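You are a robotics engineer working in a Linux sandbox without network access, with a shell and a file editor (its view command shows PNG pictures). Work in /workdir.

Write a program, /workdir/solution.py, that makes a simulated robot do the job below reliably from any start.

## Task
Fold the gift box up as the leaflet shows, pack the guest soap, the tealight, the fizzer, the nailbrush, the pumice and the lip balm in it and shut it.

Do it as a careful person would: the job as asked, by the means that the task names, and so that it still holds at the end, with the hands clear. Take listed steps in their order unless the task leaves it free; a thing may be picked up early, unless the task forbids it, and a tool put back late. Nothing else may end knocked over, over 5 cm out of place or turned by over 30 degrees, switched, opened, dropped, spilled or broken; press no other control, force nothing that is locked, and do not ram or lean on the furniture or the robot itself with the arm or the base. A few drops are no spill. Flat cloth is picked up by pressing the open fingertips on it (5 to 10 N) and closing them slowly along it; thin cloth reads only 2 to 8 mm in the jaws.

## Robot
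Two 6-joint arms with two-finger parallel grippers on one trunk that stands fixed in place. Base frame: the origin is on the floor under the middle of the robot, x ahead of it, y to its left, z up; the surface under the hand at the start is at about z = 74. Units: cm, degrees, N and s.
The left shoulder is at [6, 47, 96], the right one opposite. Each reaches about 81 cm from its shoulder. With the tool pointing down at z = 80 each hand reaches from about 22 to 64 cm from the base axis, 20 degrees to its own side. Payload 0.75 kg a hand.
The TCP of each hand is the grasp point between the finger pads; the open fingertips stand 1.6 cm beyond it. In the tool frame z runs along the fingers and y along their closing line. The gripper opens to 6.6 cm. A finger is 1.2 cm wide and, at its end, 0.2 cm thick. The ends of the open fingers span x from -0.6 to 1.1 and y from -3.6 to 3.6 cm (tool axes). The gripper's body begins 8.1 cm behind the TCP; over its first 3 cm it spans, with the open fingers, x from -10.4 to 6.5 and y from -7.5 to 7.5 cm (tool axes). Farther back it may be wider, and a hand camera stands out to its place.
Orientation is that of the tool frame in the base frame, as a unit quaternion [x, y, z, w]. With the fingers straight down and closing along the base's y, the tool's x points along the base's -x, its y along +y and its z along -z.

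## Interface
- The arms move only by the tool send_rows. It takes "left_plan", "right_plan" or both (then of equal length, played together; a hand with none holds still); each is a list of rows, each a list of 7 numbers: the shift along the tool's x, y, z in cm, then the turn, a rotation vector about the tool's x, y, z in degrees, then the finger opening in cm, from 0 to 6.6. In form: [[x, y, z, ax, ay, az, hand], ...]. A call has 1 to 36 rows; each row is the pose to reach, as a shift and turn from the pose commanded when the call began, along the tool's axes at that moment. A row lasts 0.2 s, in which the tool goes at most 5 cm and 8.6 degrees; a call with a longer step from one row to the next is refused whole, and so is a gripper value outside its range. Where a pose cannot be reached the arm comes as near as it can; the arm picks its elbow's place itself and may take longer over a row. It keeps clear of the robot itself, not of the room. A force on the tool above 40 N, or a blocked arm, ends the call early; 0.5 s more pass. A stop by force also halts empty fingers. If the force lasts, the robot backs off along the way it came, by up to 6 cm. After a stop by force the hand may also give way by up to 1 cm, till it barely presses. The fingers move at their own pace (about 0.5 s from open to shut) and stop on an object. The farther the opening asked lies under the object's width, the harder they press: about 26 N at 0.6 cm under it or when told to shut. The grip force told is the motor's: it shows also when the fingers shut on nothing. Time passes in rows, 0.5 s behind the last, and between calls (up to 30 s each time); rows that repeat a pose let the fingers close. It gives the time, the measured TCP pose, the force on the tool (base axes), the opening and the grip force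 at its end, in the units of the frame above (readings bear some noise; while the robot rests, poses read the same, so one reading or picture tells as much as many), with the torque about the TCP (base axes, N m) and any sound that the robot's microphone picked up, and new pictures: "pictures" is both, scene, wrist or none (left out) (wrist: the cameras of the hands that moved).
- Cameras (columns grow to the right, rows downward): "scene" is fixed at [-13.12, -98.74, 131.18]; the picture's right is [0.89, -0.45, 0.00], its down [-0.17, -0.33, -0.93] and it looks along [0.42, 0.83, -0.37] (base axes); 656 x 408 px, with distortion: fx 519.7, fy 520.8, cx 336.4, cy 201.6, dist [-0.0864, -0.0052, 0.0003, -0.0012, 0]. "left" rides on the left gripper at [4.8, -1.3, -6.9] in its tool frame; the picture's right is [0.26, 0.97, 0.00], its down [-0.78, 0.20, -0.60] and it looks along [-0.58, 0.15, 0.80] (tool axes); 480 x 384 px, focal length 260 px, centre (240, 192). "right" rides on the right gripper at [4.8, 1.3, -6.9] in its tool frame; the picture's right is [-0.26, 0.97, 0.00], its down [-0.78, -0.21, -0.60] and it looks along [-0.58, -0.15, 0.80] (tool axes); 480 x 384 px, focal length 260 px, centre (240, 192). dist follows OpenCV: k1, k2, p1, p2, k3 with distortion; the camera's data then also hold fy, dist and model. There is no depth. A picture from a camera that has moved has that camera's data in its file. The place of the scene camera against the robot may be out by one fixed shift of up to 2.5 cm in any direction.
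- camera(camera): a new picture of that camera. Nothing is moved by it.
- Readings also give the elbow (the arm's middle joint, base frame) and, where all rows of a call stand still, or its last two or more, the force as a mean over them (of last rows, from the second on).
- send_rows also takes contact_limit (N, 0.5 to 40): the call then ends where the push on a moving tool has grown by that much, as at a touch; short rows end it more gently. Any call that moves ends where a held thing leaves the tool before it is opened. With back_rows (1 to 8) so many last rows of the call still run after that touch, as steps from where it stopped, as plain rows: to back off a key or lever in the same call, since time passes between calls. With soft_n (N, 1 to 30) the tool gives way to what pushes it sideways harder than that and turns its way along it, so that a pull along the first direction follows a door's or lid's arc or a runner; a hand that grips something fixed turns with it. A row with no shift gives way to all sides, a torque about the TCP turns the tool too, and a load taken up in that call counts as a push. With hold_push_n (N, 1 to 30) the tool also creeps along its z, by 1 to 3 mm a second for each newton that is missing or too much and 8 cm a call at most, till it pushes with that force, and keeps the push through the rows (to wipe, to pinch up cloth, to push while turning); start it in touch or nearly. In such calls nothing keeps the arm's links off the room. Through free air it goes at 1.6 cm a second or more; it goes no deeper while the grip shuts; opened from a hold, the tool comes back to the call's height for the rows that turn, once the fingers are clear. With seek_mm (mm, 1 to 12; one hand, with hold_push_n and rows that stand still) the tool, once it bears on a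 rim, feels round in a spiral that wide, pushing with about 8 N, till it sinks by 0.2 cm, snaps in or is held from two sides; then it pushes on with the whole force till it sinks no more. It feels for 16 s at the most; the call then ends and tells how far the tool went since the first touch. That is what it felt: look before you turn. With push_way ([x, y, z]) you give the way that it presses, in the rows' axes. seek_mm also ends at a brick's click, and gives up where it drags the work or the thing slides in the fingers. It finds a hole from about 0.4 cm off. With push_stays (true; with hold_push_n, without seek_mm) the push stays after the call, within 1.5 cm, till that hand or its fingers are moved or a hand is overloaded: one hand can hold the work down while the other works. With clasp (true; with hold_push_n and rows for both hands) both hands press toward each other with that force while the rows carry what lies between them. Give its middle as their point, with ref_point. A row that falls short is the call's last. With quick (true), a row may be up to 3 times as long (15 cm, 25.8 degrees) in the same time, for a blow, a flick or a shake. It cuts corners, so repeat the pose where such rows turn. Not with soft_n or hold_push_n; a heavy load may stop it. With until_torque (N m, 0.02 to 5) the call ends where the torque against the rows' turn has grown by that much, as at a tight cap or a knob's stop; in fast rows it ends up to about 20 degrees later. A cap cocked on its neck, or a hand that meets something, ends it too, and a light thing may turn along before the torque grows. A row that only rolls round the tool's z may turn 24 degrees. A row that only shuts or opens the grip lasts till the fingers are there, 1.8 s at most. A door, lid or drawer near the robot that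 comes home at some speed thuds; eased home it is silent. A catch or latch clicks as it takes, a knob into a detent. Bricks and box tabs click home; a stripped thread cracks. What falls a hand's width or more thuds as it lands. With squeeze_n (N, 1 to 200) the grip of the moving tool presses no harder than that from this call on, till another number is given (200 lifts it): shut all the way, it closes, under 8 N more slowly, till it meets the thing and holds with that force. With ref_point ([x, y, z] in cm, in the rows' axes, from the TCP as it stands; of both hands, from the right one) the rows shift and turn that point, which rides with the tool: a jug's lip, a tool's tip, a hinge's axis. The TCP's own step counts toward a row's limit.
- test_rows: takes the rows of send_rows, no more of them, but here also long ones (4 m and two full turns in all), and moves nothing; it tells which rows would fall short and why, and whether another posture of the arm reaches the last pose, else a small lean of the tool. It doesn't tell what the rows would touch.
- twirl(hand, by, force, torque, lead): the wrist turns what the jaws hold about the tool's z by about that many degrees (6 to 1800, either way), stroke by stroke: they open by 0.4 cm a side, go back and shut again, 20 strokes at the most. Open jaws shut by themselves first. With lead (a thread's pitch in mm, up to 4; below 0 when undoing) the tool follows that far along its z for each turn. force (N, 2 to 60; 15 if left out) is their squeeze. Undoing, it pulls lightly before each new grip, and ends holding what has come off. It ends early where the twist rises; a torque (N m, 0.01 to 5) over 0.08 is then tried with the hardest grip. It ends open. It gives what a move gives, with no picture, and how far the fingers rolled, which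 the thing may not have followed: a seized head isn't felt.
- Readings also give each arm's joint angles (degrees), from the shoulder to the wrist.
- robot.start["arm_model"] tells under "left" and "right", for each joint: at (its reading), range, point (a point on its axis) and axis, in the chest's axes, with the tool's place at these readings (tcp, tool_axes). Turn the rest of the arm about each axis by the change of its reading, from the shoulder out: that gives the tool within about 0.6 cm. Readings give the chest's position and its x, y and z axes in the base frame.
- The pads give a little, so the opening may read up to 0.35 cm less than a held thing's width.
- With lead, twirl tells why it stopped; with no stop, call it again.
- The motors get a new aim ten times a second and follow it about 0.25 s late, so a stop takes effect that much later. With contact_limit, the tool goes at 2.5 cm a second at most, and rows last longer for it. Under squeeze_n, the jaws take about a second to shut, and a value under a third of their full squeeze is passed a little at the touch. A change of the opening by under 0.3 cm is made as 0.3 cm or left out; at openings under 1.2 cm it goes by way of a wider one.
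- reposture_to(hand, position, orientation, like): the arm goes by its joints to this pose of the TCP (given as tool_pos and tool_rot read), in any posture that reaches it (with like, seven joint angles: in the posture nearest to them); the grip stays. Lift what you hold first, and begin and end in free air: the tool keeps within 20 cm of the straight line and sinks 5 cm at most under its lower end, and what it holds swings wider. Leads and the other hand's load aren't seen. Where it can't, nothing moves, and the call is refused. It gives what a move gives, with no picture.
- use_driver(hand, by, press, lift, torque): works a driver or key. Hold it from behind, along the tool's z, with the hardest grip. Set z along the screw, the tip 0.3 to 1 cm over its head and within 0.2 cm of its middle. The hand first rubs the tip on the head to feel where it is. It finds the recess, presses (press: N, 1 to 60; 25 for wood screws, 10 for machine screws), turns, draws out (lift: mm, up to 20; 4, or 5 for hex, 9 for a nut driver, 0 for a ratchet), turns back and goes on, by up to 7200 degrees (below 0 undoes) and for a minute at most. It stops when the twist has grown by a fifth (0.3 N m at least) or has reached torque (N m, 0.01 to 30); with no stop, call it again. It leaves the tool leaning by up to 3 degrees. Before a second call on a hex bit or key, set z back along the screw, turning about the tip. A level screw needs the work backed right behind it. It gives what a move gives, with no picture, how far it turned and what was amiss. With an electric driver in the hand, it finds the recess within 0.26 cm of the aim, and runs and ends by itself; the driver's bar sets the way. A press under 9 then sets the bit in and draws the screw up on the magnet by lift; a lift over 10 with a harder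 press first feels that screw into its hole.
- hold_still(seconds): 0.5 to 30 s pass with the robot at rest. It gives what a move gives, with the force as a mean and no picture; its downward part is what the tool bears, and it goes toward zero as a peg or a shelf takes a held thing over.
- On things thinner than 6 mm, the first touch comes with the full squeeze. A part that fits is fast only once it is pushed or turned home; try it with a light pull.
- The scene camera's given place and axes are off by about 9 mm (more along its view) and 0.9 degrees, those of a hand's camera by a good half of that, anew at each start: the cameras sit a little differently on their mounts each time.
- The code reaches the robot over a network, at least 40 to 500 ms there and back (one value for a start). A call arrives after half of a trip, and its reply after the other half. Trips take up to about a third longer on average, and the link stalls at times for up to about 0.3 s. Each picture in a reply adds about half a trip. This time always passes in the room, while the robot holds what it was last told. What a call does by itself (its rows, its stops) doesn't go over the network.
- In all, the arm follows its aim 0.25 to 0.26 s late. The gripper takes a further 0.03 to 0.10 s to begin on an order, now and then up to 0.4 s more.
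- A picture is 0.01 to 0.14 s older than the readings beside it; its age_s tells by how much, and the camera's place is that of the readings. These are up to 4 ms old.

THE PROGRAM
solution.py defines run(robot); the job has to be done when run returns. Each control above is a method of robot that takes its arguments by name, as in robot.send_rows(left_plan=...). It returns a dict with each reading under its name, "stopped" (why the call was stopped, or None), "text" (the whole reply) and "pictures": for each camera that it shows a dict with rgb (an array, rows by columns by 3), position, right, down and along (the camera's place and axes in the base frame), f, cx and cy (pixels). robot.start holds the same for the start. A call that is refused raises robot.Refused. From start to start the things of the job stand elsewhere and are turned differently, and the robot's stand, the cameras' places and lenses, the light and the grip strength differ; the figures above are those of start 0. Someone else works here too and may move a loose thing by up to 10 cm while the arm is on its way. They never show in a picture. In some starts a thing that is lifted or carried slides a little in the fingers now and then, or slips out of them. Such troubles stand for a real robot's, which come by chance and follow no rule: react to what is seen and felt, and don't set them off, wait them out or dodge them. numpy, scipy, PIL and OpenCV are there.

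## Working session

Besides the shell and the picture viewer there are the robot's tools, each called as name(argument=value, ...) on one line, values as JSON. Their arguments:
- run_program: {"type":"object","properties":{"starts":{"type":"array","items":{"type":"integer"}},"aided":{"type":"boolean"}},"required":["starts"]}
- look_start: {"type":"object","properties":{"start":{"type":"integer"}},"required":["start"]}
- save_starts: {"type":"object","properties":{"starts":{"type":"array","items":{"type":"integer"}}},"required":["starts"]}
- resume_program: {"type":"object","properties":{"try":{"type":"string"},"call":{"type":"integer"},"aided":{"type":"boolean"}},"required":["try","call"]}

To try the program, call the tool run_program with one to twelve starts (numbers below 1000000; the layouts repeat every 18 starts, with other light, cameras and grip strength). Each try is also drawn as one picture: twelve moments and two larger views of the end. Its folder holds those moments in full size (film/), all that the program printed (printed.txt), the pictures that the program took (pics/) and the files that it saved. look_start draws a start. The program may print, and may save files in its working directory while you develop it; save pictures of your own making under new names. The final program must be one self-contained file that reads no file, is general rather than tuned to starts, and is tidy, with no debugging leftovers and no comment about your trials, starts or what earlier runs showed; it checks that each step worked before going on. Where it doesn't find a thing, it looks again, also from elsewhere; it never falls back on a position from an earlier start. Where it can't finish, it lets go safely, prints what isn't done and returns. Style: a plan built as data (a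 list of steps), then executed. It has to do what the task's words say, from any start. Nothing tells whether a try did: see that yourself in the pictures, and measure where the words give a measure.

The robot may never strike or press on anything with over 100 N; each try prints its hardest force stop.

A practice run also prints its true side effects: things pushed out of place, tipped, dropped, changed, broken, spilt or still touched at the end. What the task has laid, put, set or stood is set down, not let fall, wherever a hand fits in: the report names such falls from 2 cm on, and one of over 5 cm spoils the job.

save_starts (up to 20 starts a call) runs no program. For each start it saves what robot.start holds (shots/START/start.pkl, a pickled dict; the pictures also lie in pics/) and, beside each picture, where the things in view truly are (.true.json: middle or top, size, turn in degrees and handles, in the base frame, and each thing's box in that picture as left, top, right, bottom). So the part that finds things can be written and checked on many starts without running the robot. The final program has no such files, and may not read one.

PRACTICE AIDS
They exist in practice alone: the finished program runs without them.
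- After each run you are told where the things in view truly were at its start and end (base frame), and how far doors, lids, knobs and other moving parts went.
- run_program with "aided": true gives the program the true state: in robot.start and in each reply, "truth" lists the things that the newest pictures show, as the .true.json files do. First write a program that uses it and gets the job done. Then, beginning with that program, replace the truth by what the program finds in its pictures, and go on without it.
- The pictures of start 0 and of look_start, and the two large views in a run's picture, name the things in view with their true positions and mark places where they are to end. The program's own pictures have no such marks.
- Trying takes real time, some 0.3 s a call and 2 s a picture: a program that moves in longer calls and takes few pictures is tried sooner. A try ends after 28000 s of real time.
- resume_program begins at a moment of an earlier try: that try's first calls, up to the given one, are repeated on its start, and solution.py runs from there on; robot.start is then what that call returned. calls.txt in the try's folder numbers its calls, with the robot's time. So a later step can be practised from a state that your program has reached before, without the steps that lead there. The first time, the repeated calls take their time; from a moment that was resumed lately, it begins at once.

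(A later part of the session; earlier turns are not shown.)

View /workdir/v/a.png

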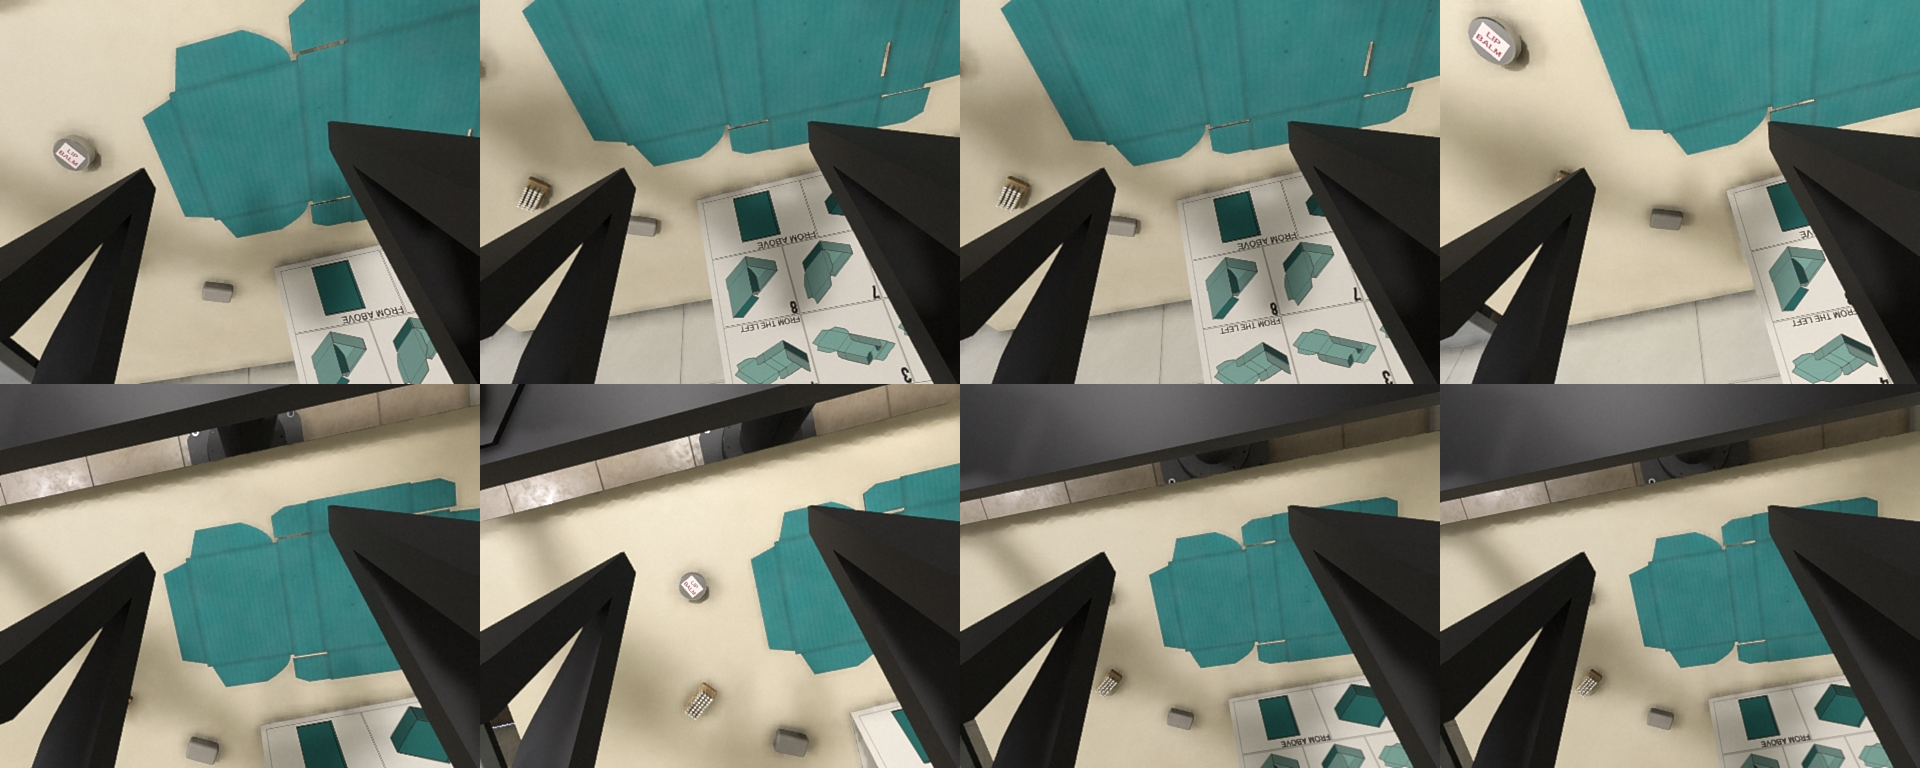

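View /workdir/runs/002_start0/film.png

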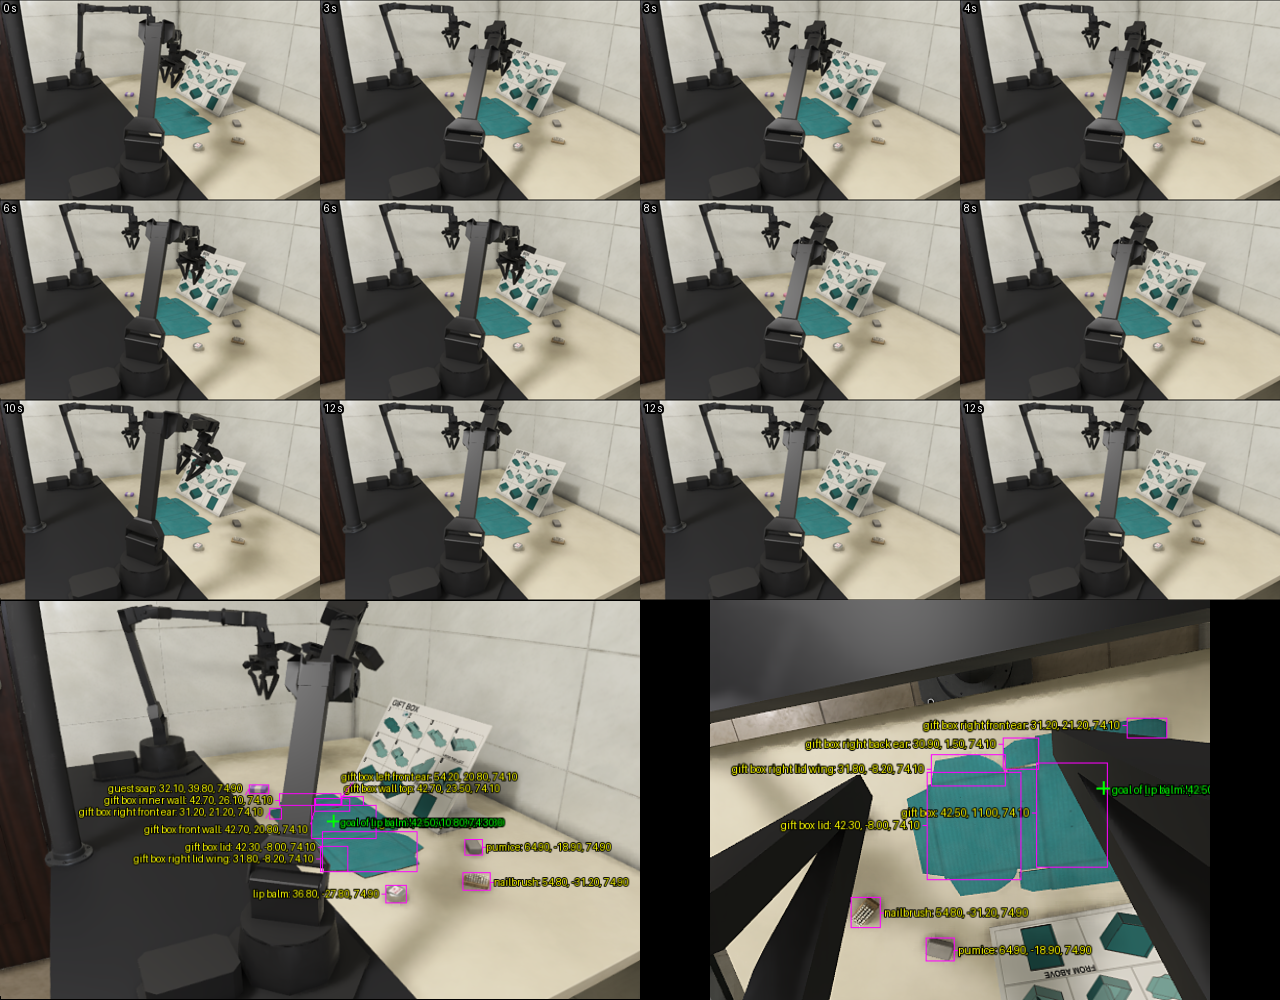

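```bash
cd /workdir; sed -n 60,200p runs/002_start0/printed.txt | cut -c1-420 | grep -v -E "^left_|chest"; python3 -c "
from PIL import Image
a=Image.open('shots/16/pics/000_scene.png').crop((420,70,656,290)).resize((944,880),Image.LANCZOS)
b=Image.open('shots/9/pics/000_scene.png').crop((360,45,596,265)).resize((944,880),Image.LANCZOS)
W=Image.new('RGB',(1888,880));W.paste(a,(0,0));W.paste(b,(944,0));W.save('v/a.png')"
```

```text
right_joint angles: [53.5, 55.5, 0.0, 13.6, -5.9, 107.0, 51.3]
right_elbow: [22.69, -24.41, 108.1]
right hand out of reach, approached as far as the arm can: row 1 (row 1: the arm is stretched; short by 2.8 cm and 2.0 degrees)
right joints allow a turn about the tool's z of: [120.0, -220.0]
right cmd [52. -2. 96.] err [ -9.98 -10.01   2.22] [-0.8 13.5 -0.1] None
time: 5.5
right_tool_pos: [42.02, -12.01, 98.22]
right_tool_rot: [0.0, 0.998, -0.007, 0.057]
right_wrist_force: [10.4, 11.6, 2.6]
right_wrist_torque: [-0.11, -0.03, -0.13]
right_opening: 6.6
right_finger_force: 0.1
right_joint angles: [46.2, 26.9, 0.0, 66.9, -5.3, 82.4, 46.7]
right_elbow: [19.1, -33.39, 120.1]
right joints allow a turn about the tool's z of: [120.0, -220.0]
right cmd [ 36.  10. 100.] err [ -3.13 -14.9    3.62] [-0.1 -6.3 -0.2] None
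time: 7.5
right_tool_pos: [32.87, -4.9, 103.62]
right_tool_rot: [0.002, 0.979, 0.0, -0.205]
right_wrist_force: [2.7, 2.0, 2.9]
right_wrist_torque: [-0.05, -0.09, 0.03]
right_opening: 6.6
right_finger_force: 0.0
right_joint angles: [50.3, 50.3, 0.0, 17.5, 22.4, 125.7, 61.5]
right_elbow: [23.2, -26.3, 110.62]
right hand out of reach, approached as far as the arm can: row 6 (row 6: joint 5 at its end (1 is at the shoulder); short by 2.4 cm and 6.0 degrees)
right joints allow a turn about the tool's z of: [110.0, -230.0]
right cmd [ 36.  -8. 100.] err [ -3.43 -14.5    3.37] [ 0.1 -5.  -0.5] None
time: 9.7
right_tool_pos: [32.57, -22.5, 103.37]
right_tool_rot: [0.004, 0.976, 0.002, -0.216]
right_wrist_force: [10.0, 7.3, 3.0]
right_wrist_torque: [0.0, 0.13, -0.06]
right_opening: 6.6
right_finger_force: 0.2
right_joint angles: [34.9, 13.4, 0.0, 81.0, 14.8, 105.8, 36.7]
right_elbow: [16.49, -39.69, 123.8]
right joints allow a turn about the tool's z of: [130.0, -210.0]
right cmd [ 33.  10. 108.] err [ -4.2  -16.66   2.41] [ 0.  -5.4  0.1] None
time: 11.9
right_tool_pos: [28.8, -6.66, 110.41]
right_tool_rot: [-0.001, 0.985, 0.0, -0.17]
right_wrist_force: [-10.0, -14.0, -9.3]
right_wrist_torque: [0.05, -0.12, 0.02]
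right_opening: 6.6
right_finger_force: 0.1
right_joint angles: [53.8, 37.5, 0.0, 26.6, 19.6, 126.2, 63.8]
right_elbow: [19.59, -28.39, 116.18]
right hand out of reach, approached as far as the arm can: row 7 (row 7: joint 5 at its end (1 is at the shoulder); short by 2.1 cm and 0.0 degrees)
right joints allow a turn about the tool's z of: [110.0, -230.0]
{'stopped': None, 'text': "right hand would fall short: row 1, 2 (row 1: the arm would meet the robot's body; short by 0.8 cm and 0.0 degrees; no clear posture reaches the last pose from here)", 'right hand would fall short': "row 1, 2 (row 1: the arm would meet the robot's body; short by 0.8 cm and 0.0 degrees; no clear posture reaches the last pose from here)", 'truth': [{'name': 'gift box', 'centre': [42.5, 11.0, 
dict_keys(['stopped', 'text', 'taken', 'truth', 'pictures'])
```

View /workdir/v/a.png

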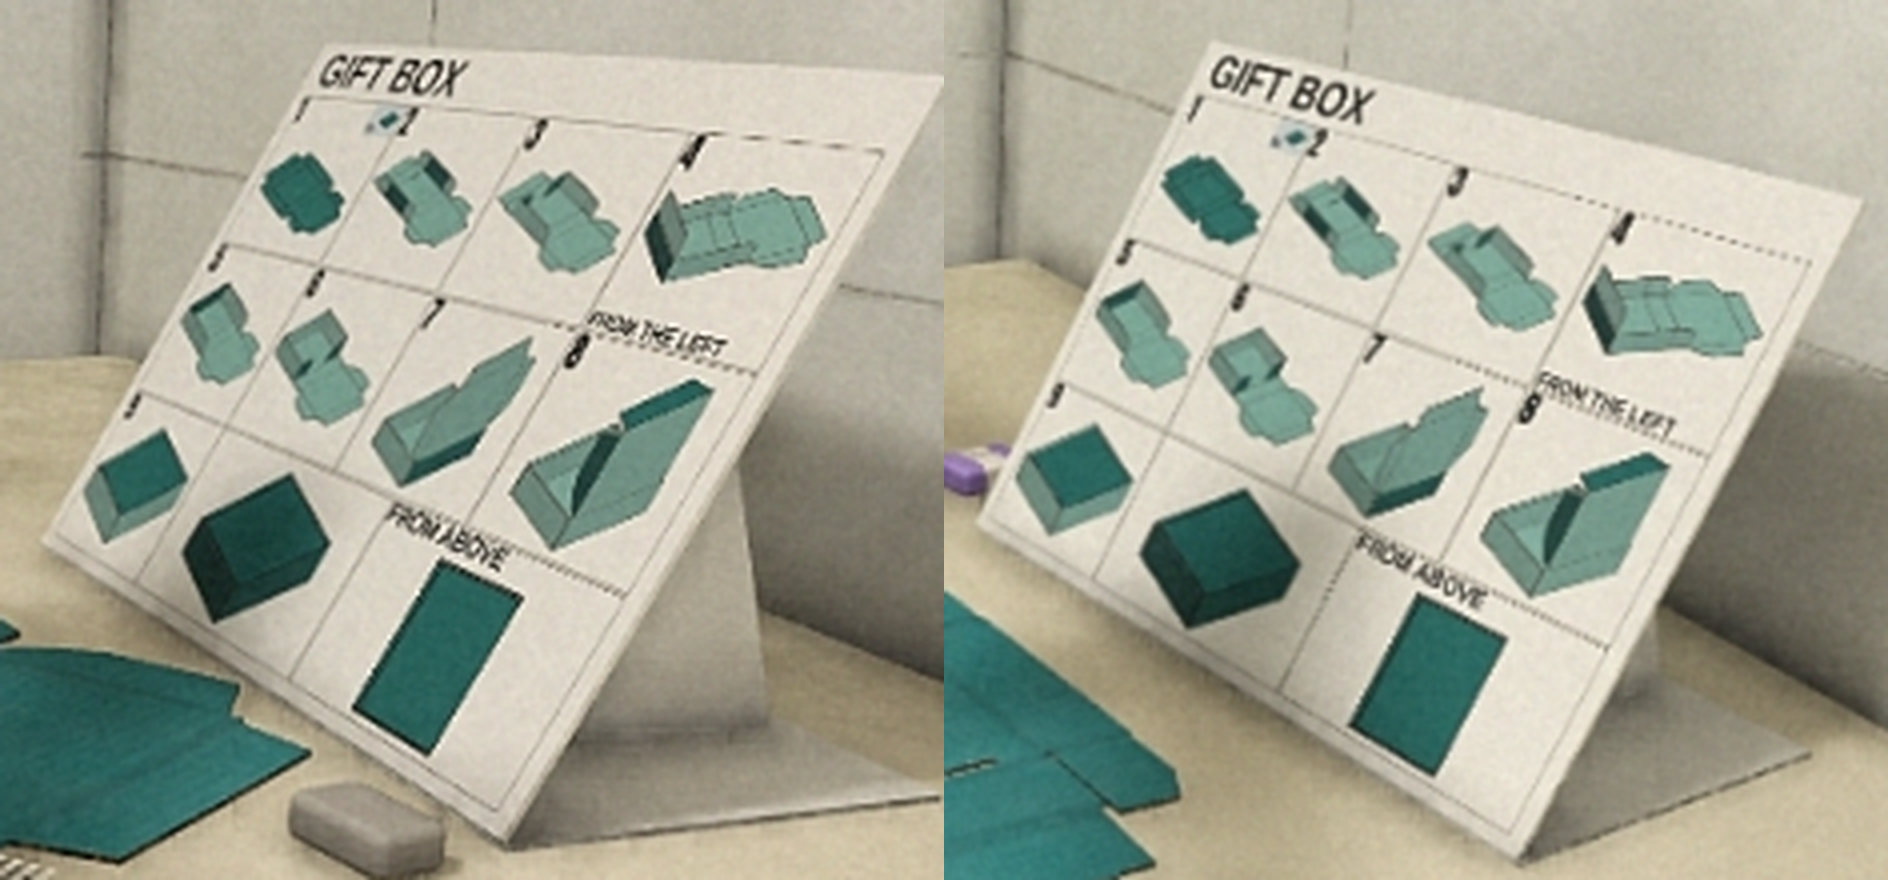

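```bash
cd /workdir; python3 -c "import mujoco; print(mujoco.__version__)"; which gcc g++ cc; cat > dev/kin.py <<'EOF'
import numpy as np
from scipy.spatial.transform import Rotation as Rot
def unit(v):
    v=np.asarray(v,float); return v/np.linalg.norm(v)
def frame(z,y):
    z=unit(z); y=np.asarray(y,float); y=unit(y-z*(y@z)); return np.column_stack([np.cross(y,z),y,z])
def Rz(a):
    c,s=np.cos(np.radians(a)),np.sin(np.radians(a)); return np.array([[c,-s,0],[s,c,0],[0,0,1.]])
def Ry(a):
    c,s=np.cos(np.radians(a)),np.sin(np.radians(a)); return np.array([[c,0,s],[0,1.,0],[-s,0,c]])
def Rx(a):
    c,s=np.cos(np.radians(a)),np.sin(np.radians(a)); return np.array([[1.,0,0],[0,c,-s],[0,s,c]])
SH={'left':np.array([6,47,96.]),'right':np.array([6,-47,96.])}
SG={'left':-1,'right':1}
UP=np.hypot(30,6); OFF=np.degrees(np.arctan2(6,30)); FORE=30.; HAND=20.
def fk(h,q):
    s=SG[h]; q1,q2,q4,q5,q6,q7=q
    A=Rz(s*q1); e=SH[h]+A@Ry(q2)@[6,0,30.]
    B=A@Ry(q2+q4); w=e+B@[0,0,FORE]
    R=B@Rz(s*q5)@Ry(q6)@Rz(s*q7)
    return w+R@[0,0,HAND],R,e,w
def ik(h,p,R,flip=False):
    s=SG[h]; w=np.asarray(p)-R[:,2]*HAND-SH[h]
    d=np.linalg.norm(w)
    if d>UP+FORE-0.05: return None
    az=np.degrees(np.arctan2(w[1],w[0])); r=np.hypot(w[0],w[1])
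    bend=np.degrees(np.arccos((d*d-UP*UP-FORE*FORE)/(2*UP*FORE)))
    a=np.degrees(np.arctan2(r,w[2]))-np.degrees(np.arctan2(FORE*np.sin(np.radians(bend)),UP+FORE*np.cos(np.radians(bend))))
    q2=a-OFF; q4=bend+OFF
    M=(Rz(az)@Ry(q2+q4)).T@R
    q6=np.degrees(np.arccos(np.clip(M[2,2],-1,1))); q5=np.degrees(np.arctan2(M[1,2],M[0,2])); q7=np.degrees(np.arctan2(M[2,1],-M[2,0]))
    if flip:
        q6=-q6; q5=(q5+360)%360-180; q7=(q7+360)%360-180
    return np.array([s*az,q2,q4,s*q5,q6,s*q7])
EOF
cat > dev/t1.py <<'EOF'
import sys; sys.path.insert(0,'dev')
from kin import *
import pickle,json
for i in [0,3,13]:
    d=pickle.load(open(f'shots/{i}/start.pkl','rb'))
    for h in SH:
        q=np.array(d['arm_model'][h]['at'])[[0,1,3,4,5,6]]
        p,R,e,w=fk(h,q); print(p.round(2),d[h+'_tool_pos'],q,ik(h,np.array(d[h+'_tool_pos']),Rot.from_quat(d[h+'_tool_rot']).as_matrix()).round(2))
acc={}
for i in range(18):
    T={}
    for c in ['scene','left','right']:
        for t in json.load(open(f'shots/{i}/pics/000_{c}.true.json'))['things']: T[t['name']]=t
    b=T['gift box']; yaw=b['yaw']
    if 'gift box inner wall' in T and 'gift box lid flap' in T:
        v=np.array(T['gift box lid flap']['pivot'])-T['gift box inner wall']['pivot']; yaw=np.degrees(np.arctan2(v[1],v[0]))-90
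    R=Rz(yaw); c=np.array(b['centre'])
    for n,t in T.items():
        if 'pivot' in t:
            acc.setdefault(n,[]).append(np.r_[R.T@(t['centre']-c),R.T@(t['pivot']-c),R.T@t['axis'],R.T@(t['handles'][0]-c) if 'handles' in t else [0,0,0]])
np.set_printoptions(suppress=True,linewidth=200)
for n,a in acc.items(): print(n.ljust(28),len(a),np.mean(a,0).round(2))
EOF
python3 dev/t1.py
```

```text
3.10.0
[ 42.21  31.9  104.17] [42.21, 31.91, 104.22] [2.262e+01 7.100e+00 8.455e+01 2.000e-02 8.954e+01 2.247e+01] [22.56  7.09 84.47  0.12 89.63 22.44]
[34.41 -7.38 96.27] [34.39, -7.43, 96.32] [ 5.438e+01  2.813e+01  6.831e+01 -6.000e-02  8.496e+01  5.403e+01] [54.39 27.94 68.53 -0.11 84.87 54.06]
[36.72 20.01 99.33] [36.69, 20.05, 99.36] [4.127e+01 1.116e+01 8.832e+01 6.000e-02 8.163e+01 4.117e+01] [4.128e+01 1.102e+01 8.847e+01 1.000e-02 8.157e+01 4.128e+01]
[ 33.58 -10.65  98.72] [33.56, -10.68, 98.76] [5.279e+01 2.081e+01 7.531e+01 6.000e-02 8.521e+01 5.250e+01] [5.280e+01 2.070e+01 7.539e+01 1.000e-02 8.521e+01 5.257e+01]
[ 33.08  12.67 104.54] [33.06, 12.7, 104.56] [5.172e+01 1.635e+01 7.091e+01 4.000e-02 9.401e+01 5.151e+01] [ 5.173e+01  1.630e+01  7.094e+01 -1.000e-02  9.407e+01  5.150e+01]
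[ 32.06 -72.21 101.73] [32.02, -72.15, 101.77] [-4.400e+01  2.100e+00  9.563e+01 -9.000e-02  8.390e+01 -4.381e+01] [-4.400e+01  2.020e+00  9.566e+01 -5.000e-02  8.402e+01 -4.376e+01]
gift box right lid wing      13 [10.53 19.32  0.    8.72 19.03  0.    0.   -1.    0.   11.83 20.38  0.  ]
gift box lid                 12 [ 0.01 19.02  0.    0.   12.11  0.    1.    0.    0.    0.    0.    0.  ]
gift box right back ear      12 [11.52  9.7   0.   11.57  7.05  0.    1.    0.    0.   11.1  11.72  0.  ]
gift box lid flap            6 [ 0.04 27.8   0.    0.03 25.9   0.    1.   -0.    0.    0.03 29.02  0.  ]
gift box back wall           14 [0.   9.77 0.   0.01 7.42 0.   1.   0.   0.   0.   0.   0.  ]
gift box left lid wing       5 [-10.52  19.32   0.    -8.72  19.02   0.    -0.     1.     0.   -11.81  20.4    0.  ]
gift box right side          11 [11.53 -0.01  0.    9.14  0.01  0.    0.   -1.    0.    0.    0.    0.  ]
gift box inner wall          15 [ -0.01 -15.1    0.    -0.   -12.77   0.    -1.    -0.     0.    -0.01 -16.61   0.  ]
gift box left front ear      7 [-11.52  -9.97   0.   -11.6   -7.01   0.    -1.     0.     0.   -10.58 -12.26   0.  ]
gift box left side           5 [-11.5   -0.     0.    -9.15  -0.01   0.     0.     1.     0.     0.     0.     0.  ]
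gift box front wall          15 [-0.01 -9.79  0.   -0.02 -7.39  0.   -1.    0.    0.    0.    0.    0.  ]
gift box wall top            16 [ -0.01 -12.45   0.    -0.01 -12.11   0.    -1.     0.     0.     0.     0.     0.  ]
gift box right front ear     11 [ 11.49 -10.01   0.    11.58  -7.08   0.    -1.     0.     0.    11.06 -12.27   0.  ]
gift box left back ear       3 [-11.51   9.71   0.   -11.58   7.07   0.     1.     0.     0.   -10.55  11.72   0.  ]which: no gcc in (/usr/local/sbin:/usr/local/bin:/usr/sbin:/usr/bin:/sbin:/bin)
which: no g++ in (/usr/local/sbin:/usr/local/bin:/usr/sbin:/usr/bin:/sbin:/bin)
which: no cc in (/usr/local/sbin:/usr/local/bin:/usr/sbin:/usr/bin:/sbin:/bin)
```

```bash
cd /workdir; cat > dev/cam.py <<'EOF'
import numpy as np, cv2, json
from PIL import Image
def load(path):
    c=json.load(open(path+'.json')); c={k:(np.array(v) if isinstance(v,list) else v) for k,v in c.items()}
    c['rgb']=np.array(Image.open(path+'.png').convert('RGB')); return c
def camR(c): return np.column_stack([c['right'],c['down'],c['along']])
def proj(c,P):
    P=np.atleast_2d(P); q=(P-c['position'])@camR(c); x=q[:,0]/q[:,2]; y=q[:,1]/q[:,2]
    if 'dist' in c:
        k1,k2,p1,p2,k3=c['dist']; r=x*x+y*y; g=1+k1*r+k2*r*r+k3*r**3
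        x,y=x*g+2*p1*x*y+p2*(r+2*x*x),y*g+p1*(r+2*y*y)+2*p2*x*y
    return np.c_[c['cx']+c['f']*x,c['cy']+c.get('fy',c['f'])*y]
def ray(c,uv):
    uv=np.atleast_2d(np.asarray(uv,float))
    K=np.array([[c['f'],0,c['cx']],[0,c.get('fy',c['f']),c['cy']],[0,0,1]])
    n=cv2.undistortPoints(uv[:,None],K,np.asarray(c.get('dist',np.zeros(5)),float))[:,0]
    return np.c_[n,np.ones(len(n))]@camR(c).T
def hit(c,uv,z):
    d=ray(c,uv); return c['position']+d*((z-c['position'][2])/d[:,2])[:,None]
EOF
python3 -c "
import sys; sys.path.insert(0,'dev')
from cam import *
c=load('shots/0/pics/000_right'); print(hit(c,[[275,268]],74))
c=load('shots/0/pics/000_left'); print(hit(c,[[217,168]],74))
c=load('shots/0/pics/000_scene'); print(hit(c,[[443,239]],74), hit(c,[[504,128]],92),hit(c,[[504,128]],96),hit(c,[[504,128]],100))
c=load('runs/002_start0/pics/005_right'); print(hit(c,[[0,138],[470,25]],74))
"
```

```text
[[ 67.94370138 -10.3016532   74.        ]]
[[59.37381605 32.90648651 74.        ]]
[[63.5150052  -6.10750159 74.        ]] [[106.55005317  20.41833258  92.        ]] [[94.33258986  8.25311231 96.        ]] [[ 82.11512654  -3.91210797 100.        ]]
[[ 22.5675473  -45.06456107  74.        ]
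 [ 25.25212263  22.50597783  74.        ]]
```

```bash
cd /workdir; cat dev/kin.py > solution.py; cat >> solution.py <<'EOF'
CAMP={'left':np.array([4.8,-1.3,-6.9]),'right':np.array([4.8,1.3,-6.9])}
def run(robot):
    def rep(h,p,R):
        q=ik(h,p,R); print(h,np.round(p,1),None if q is None else q.round())
        try:
            r=robot.reposture_to(hand=h,position=[float(x) for x in p],orientation=[float(x) for x in Rot.from_matrix(R).as_quat()])
            print(r['text'][:0],r[h+'_tool_pos'],r[h+'_joint angles'],r['stopped'],r['time'])
            robot.camera(camera=h)
        except robot.Refused as e: print('refused',e)
    def look(h,tgt,d,dist,y):
        # tool z so that the camera's upper half sees the target
        R=frame(d,y); v=R@unit([-0.3,0.08*(-SG[h]),0.95])
        c=np.array(tgt)-v*dist
        rep(h,c-R@CAMP[h],R)
    rep('right',[34,-40,100],frame([0,0,-1],[0,1,0]))
    for tgt in [(72,26,93),(74,14,93),(74,4,93),(67,25,84),(69,14,85),(69,4,85)]:
        look('left',tgt,[0.8,-0.3,-0.3],19,[-0.3,-1,0])
    for tgt in [(42,22,74),(36,18,74),(48,18,74),(42,8,74),(42,0,74)]:
        look('left',tgt,[0.1,-0.35,-1],22,[-1,-0.3,0])
    rep('left',[34,40,100],frame([0,0,-1],[0,1,0]))
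    for tgt in [(42,-12,74),(36,-4,74),(48,-4,74)]:
        look('right',tgt,[0.1,0.35,-1],22,[1,-0.3,0])
EOF
```

```text
(no output)
```

run_program(starts=[0])

```text
start 0: the program ran to its end; ended at 36 s after 32 calls; force stops 0; side effects: none; picture: runs/003_start0/film.png
truly, at the start (base frame, cm): gift box middle [42.5, 11.0, 74.1], turned 179.0 degrees; guest soap middle [32.1, 39.8, 74.9], turned -34.0 degrees; gift box inside top [42.5, 10.8, 74.3], turned 179.0 degrees; tealight middle [49.9, 47.4, 74.8], turned -75.0 degrees; fizzer middle [41.1, 34.4, 74.9], turned 77.0 degrees; nailbrush middle [54.8, -31.2, 74.9], turned 130.0 degrees; pumice middle [64.9, -18.9, 74.9], turned -116.0 degrees; lip balm middle [36.8, -27.8, 74.9], turned 26.0 degrees; gift box right lid wing middle [31.8, -8.2, 74.1], turned to 0.0 degrees (shut 90.0, open 0.0); gift box lid middle [42.3, -8.0, 74.1], turned to 0.0 degrees (shut 90.0, open 0.0); gift box right back ear middle [30.9, 1.5, 74.1], turned to 0.0 degrees (shut 90.0, open 0.0); gift box lid flap middle [42.1, -16.8, 74.1], turned to 0.0 degrees (shut 90.0, open 0.0); gift box back wall middle [42.4, 1.2, 74.1], turned to -0.0 degrees (shut 90.0, open 0.0); gift box left lid wing middle [52.7, -8.5, 74.1], turned to 0.0 degrees (shut 90.0, open 0.0); gift box right side middle [31.0, 11.2, 74.1], turned to 0.0 degrees (shut 90.0, open 0.0); gift box inner wall middle [42.7, 26.1, 74.1], turned to 0.0 degrees (shut 90.0, open 0.0)
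truly, at the end (base frame, cm): gift box middle [42.5, 11.0, 74.1], turned 179.0 degrees; guest soap middle [32.1, 39.8, 74.9], turned -34.0 degrees; gift box inside top [42.5, 10.8, 74.3], turned 179.0 degrees; tealight middle [49.9, 47.4, 74.8], turned -75.0 degrees; fizzer middle [41.1, 34.4, 74.9], turned 77.0 degrees; nailbrush middle [54.8, -31.2, 74.9], turned 130.0 degrees; pumice middle [64.9, -18.9, 74.9], turned -116.0 degrees; lip balm middle [36.8, -27.8, 74.9], turned 26.0 degrees; gift box left lid wing middle [52.7, -8.5, 74.1], turned to 0.0 degrees (shut 90.0, open 0.0); gift box lid middle [42.3, -8.0, 74.1], turned to 0.0 degrees (shut 90.0, open 0.0); gift box lid flap middle [42.1, -16.8, 74.1], turned to 0.0 degrees (shut 90.0, open 0.0); gift box back wall middle [42.4, 1.2, 74.1], turned to -0.0 degrees (shut 90.0, open 0.0); gift box left back ear middle [53.9, 1.1, 74.1], turned to 0.0 degrees (shut 90.0, open 0.0); gift box right lid wing middle [31.8, -8.2, 74.1], turned to 0.0 degrees (shut 90.0, open 0.0); gift box right back ear middle [30.9, 1.5, 74.1], turned to 0.0 degrees (shut 90.0, open 0.0); gift box left side middle [54.0, 10.8, 74.1], turned to 0.0 degrees (shut 90.0, open 0.0)
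truly, parts that move: gift box right lid wing turns from 90 (shut) to 0 (open) degrees: 0 at the start, 0 to 0 on the way, 0 at the end; gift box lid turns from 90 (shut) to 0 (open) degrees: 0 at the start, 0 to 0 on the way, 0 at the end; gift box right back ear turns from 90 (shut) to 0 (open) degrees: 0 at the start, 0 to 0 on the way, 0 at the end; gift box lid flap turns from 90 (shut) to 0 (open) degrees: 0 at the start, 0 to 0 on the way, 0 at the end; gift box back wall turns from 90 (shut) to 0 (open) degrees: -0 at the start, -0 to -0 on the way, -0 at the end; gift box left lid wing turns from 90 (shut) to 0 (open) degrees: 0 at the start, 0 to 0 on the way, 0 at the end; gift box right side turns from 90 (shut) to 0 (open) degrees: 0 at the start, 0 to 0 on the way, 0 at the end; gift box inner wall turns from 90 (shut) to 0 (open) degrees: 0 at the start, 0 to 0 on the way, 0 at the end
right [ 34 -40 100] [ 14. -12. 115.   0.  77.  14.]
 [34.0, -39.87, 99.44] [14.3, -10.9, 0.0, 114.7, -0.1, 77.3, 14.1] None 1.7
left [62.5 29.8 97.5] [ 15.  20. 106. 163.  18.  16.]
 [62.39, 29.67, 96.97] [15.5, 21.0, 0.0, 106.1, 164.3, 17.8, 14.6] None 5.9
left [64.5 17.8 97.5] [  29.   31.   88. -140.   12.  -35.]
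 [64.24, 18.29, 95.97] [28.6, 31.3, 0.0, 89.5, 39.2, -12.4, 145.3] None 9.4
left [64.5  7.8 97.5] [ 39.  41.  70. -91.  17. -81.]
 [64.34, 8.14, 95.98] [38.4, 41.5, 0.0, 70.8, 88.4, -16.8, 99.4] None 11.3
left [57.5 28.8 88.5] [ 19.  27. 119. 177.  37.   3.]
 [57.23, 28.88, 86.84] [18.4, 28.7, 0.0, 118.7, 175.2, 35.8, 4.6] None 14.1
left [59.5 17.8 89.5] [  32.   33.  103. -156.   28.  -16.]
 [59.13, 18.4, 88.29] [31.9, 33.9, 0.0, 103.4, 23.9, -27.5, 163.6] None 18.1
left [59.5  7.8 89.5] [  42.   42.   85. -127.   26.  -41.]
 [59.16, 8.23, 88.25] [42.1, 42.6, 0.0, 86.1, 52.6, -25.9, 139.3] None 19.7
left [41.6 25.1 87.8] [ 24.  13. 112.  22.  44. 116.]
 [41.33, 25.04, 86.67] [24.8, 14.4, 0.0, 112.5, 22.2, 43.1, 116.6] None 22.2
left [35.6 21.1 87.8] [ 35.   8. 120.  20.  38. 127.]
 [35.45, 21.32, 86.81] [34.6, 9.4, 0.0, 119.8, 20.7, 38.5, 126.2] None 23.5
left [47.6 21.1 87.8] [ 26.  24.  94.  20.  50. 121.]
 [46.94, 21.28, 86.89] [26.1, 24.7, 0.0, 95.3, 19.8, 49.3, 121.5] None 25.1
left [41.6 11.1 87.8] [ 41.  25.  93.  15.  46. 139.]
 [40.98, 11.52, 86.86] [41.0, 25.6, 0.0, 93.8, 15.3, 46.2, 138.0] None 26.4
left [41.6  3.1 87.8] [ 48.  35.  75.  11.  52. 149.]
 [41.2, 3.64, 86.72] [47.8, 35.7, 0.0, 76.4, 11.2, 51.8, 148.5] None 27.8
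left [ 34  40 100] [ 14. -12. 115.  -0.  77.  14.]
 [34.06, 39.81, 99.46] [14.4, -10.9, 0.0, 114.7, -0.1, 77.3, 14.4] None 30.6
right [ 41.6 -15.1  87.8] [ 37.  21. 100.  17.  45. 133.]
 [41.22, -15.74, 86.91] [36.5, 21.5, 0.0, 100.6, 17.4, 44.5, 131.9] None 33.1
right [35.6 -7.1 87.8] [ 50.  23.  96.  12.  43. 149.]
 [35.05, -7.59, 86.85] [50.3, 23.5, 0.0, 97.3, 11.8, 43.1, 149.4] None 34.5
right [47.6 -7.1 87.8] [ 40.  38.  70.  13.  56. 141.]
 [47.13, -7.58, 86.64] [40.0, 38.9, 0.0, 70.6, 13.0, 56.1, 141.2] None 36.0
```

```bash
cd /workdir; cat > dev/mont.py <<'EOF'
import sys,glob,os
from PIL import Image,ImageDraw
def mont(fs,out,cols=4,sc=1.0):
    ims=[Image.open(f).convert('RGB') for f in fs]
    w=int(max(i.width for i in ims)*sc);h=int(max(i.height for i in ims)*sc)
    W=Image.new('RGB',(w*min(cols,len(ims)),h*((len(ims)+cols-1)//cols)))
    for k,(f,i) in enumerate(zip(fs,ims)):
        i=i.resize((int(i.width*sc),int(i.height*sc)),Image.LANCZOS); ImageDraw.Draw(i).text((2,2),os.path.basename(f),fill=(255,0,255))
        W.paste(i,(w*(k%cols),h*(k//cols)))
    W.save(out)
if __name__=='__main__':
    mont(sys.argv[3:],'v/a.png',int(sys.argv[1]),float(sys.argv[2]))
EOF
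ls runs/003_start0/pics/*.png | wc -l; python3 dev/mont.py 3 1.3 runs/003_start0/pics/0{04,06,08,10,12,14}_left.png; cp v/a.png v/b.png;  python3 dev/mont.py 4 1 runs/003_start0/pics/0{16,18,20,22,24}_left.png runs/003_start0/pics/0{28,30,32}_right.png
```

```text
19Traceback (most recent call last):
  File "/workdir/dev/mont.py", line 12, in <module>
    mont(sys.argv[3:],'v/a.png',int(sys.argv[1]),float(sys.argv[2]))
    ~~~~^^^^^^^^^^^^^^^^^^^^^^^^^^^^^^^^^^^^^^^^^^^^^^^^^^^^^^^^^^^^
  File "/workdir/dev/mont.py", line 4, in mont
    ims=[Image.open(f).convert('RGB') for f in fs]
         ~~~~~~~~~~^^^
    fp = builtins.open(filename, "rb")
FileNotFoundError: [Errno 2] No such file or directory: 'runs/003_start0/pics/004_left.png'
Traceback (most recent call last):
  File "/workdir/dev/mont.py", line 12, in <module>
    mont(sys.argv[3:],'v/a.png',int(sys.argv[1]),float(sys.argv[2]))
    ~~~~^^^^^^^^^^^^^^^^^^^^^^^^^^^^^^^^^^^^^^^^^^^^^^^^^^^^^^^^^^^^
  File "/workdir/dev/mont.py", line 4, in mont
    ims=[Image.open(f).convert('RGB') for f in fs]
         ~~~~~~~~~~^^^
FileNotFoundError: [Errno 2] No such file or directory: 'runs/003_start0/pics/016_left.png'
```

View /workdir/v/b.png

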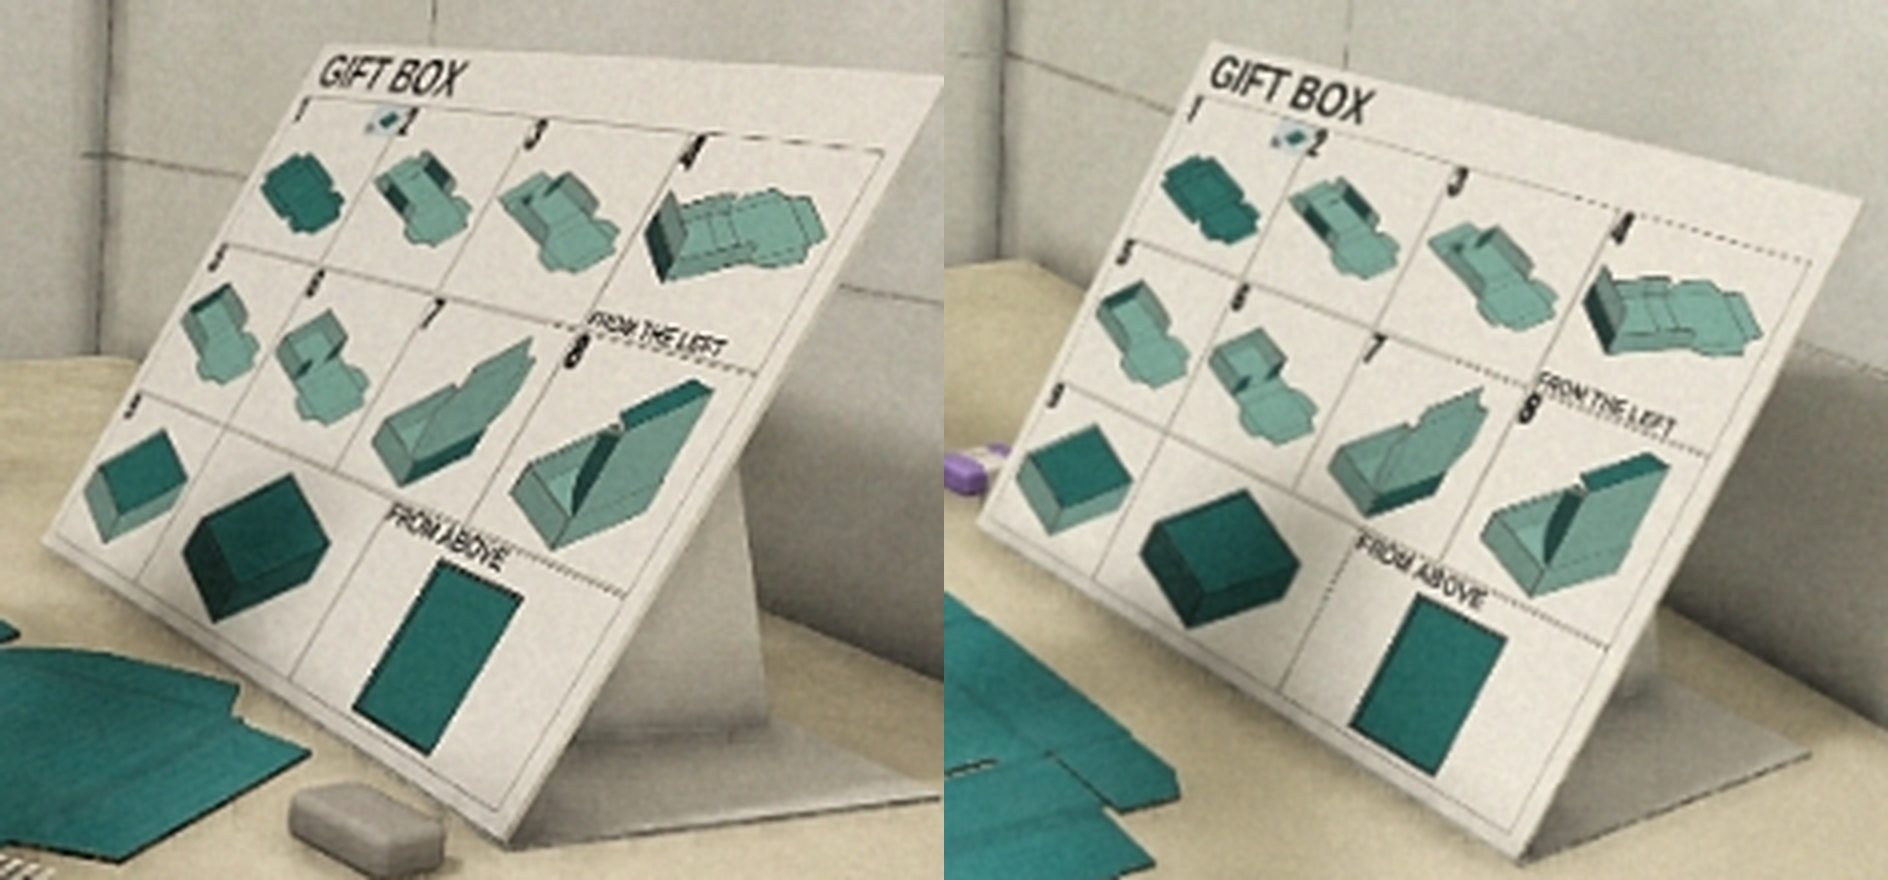

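View /workdir/v/a.png

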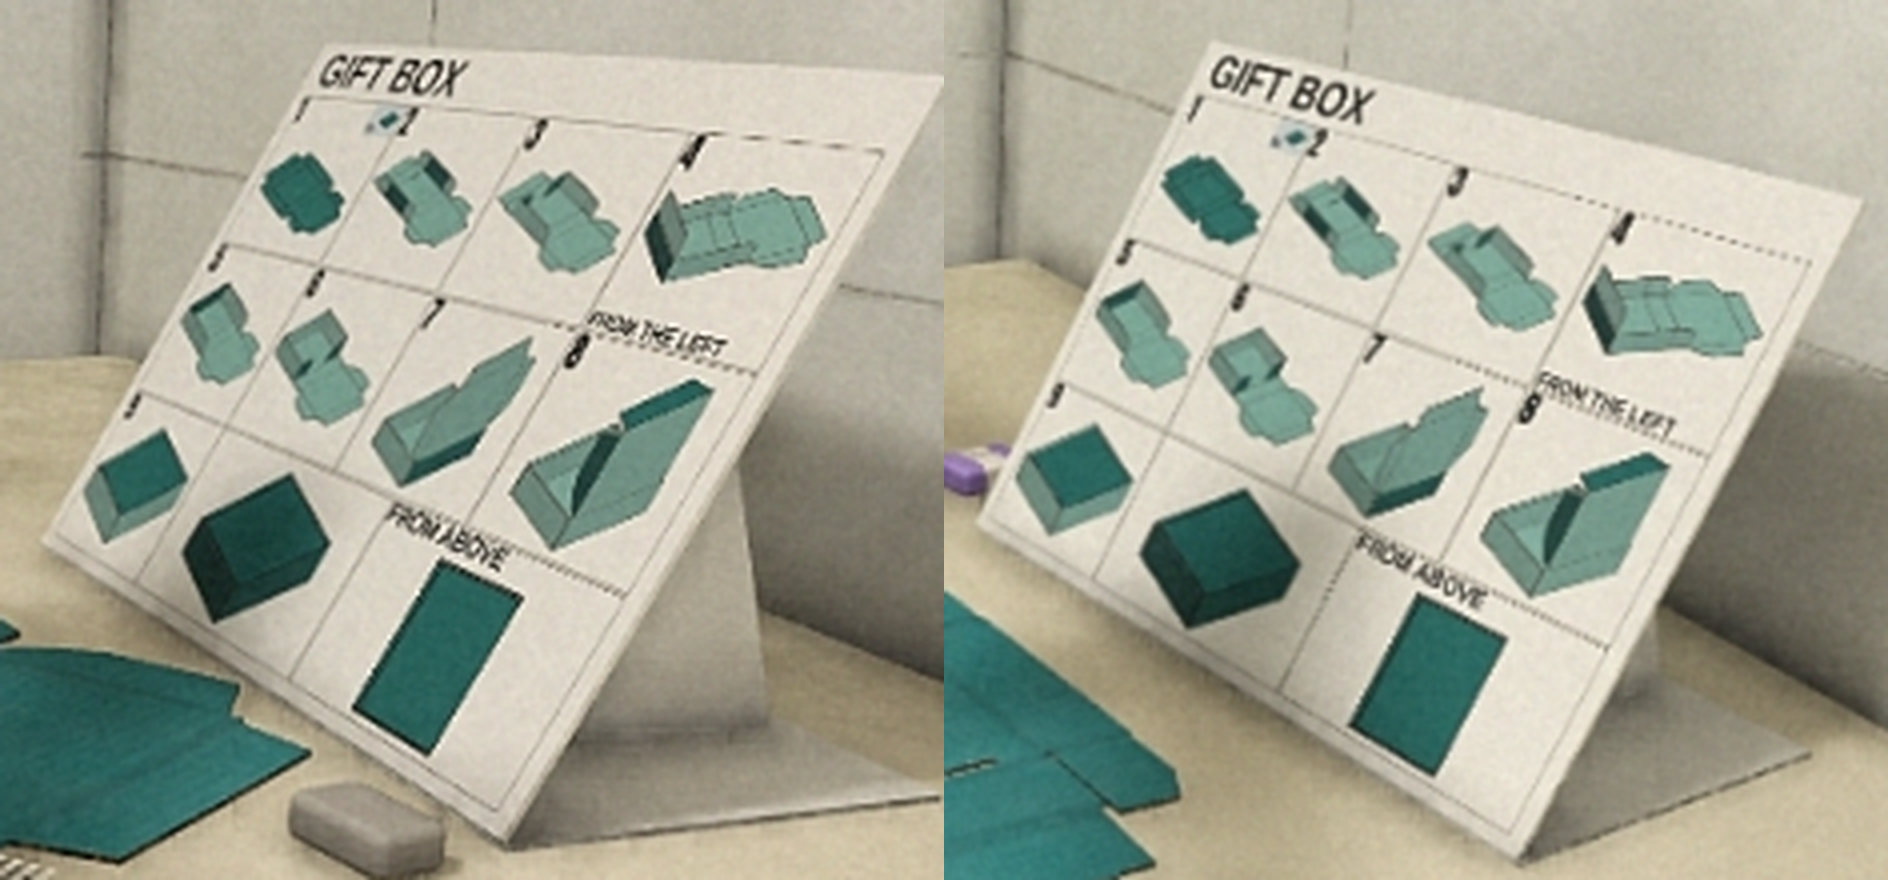

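```bash
cd /workdir; fs=($(ls runs/003_start0/pics/*.png | grep -v 000_)); echo ${fs[@]}; python3 dev/mont.py 3 1.3 ${fs[@]:1:6}; cp v/a.png v/b.png;  python3 dev/mont.py 4 1 ${fs[@]:7:5} ${fs[@]:13:3}
```

```text
runs/003_start0/pics/002_right.png runs/003_start0/pics/005_left.png runs/003_start0/pics/007_left.png runs/003_start0/pics/010_left.png runs/003_start0/pics/012_left.png runs/003_start0/pics/015_left.png runs/003_start0/pics/017_left.png runs/003_start0/pics/019_left.png runs/003_start0/pics/022_left.png runs/003_start0/pics/024_left.png runs/003_start0/pics/026_left.png runs/003_start0/pics/028_left.png runs/003_start0/pics/031_left.png runs/003_start0/pics/033_right.png runs/003_start0/pics/035_right.png runs/003_start0/pics/038_right.png
```

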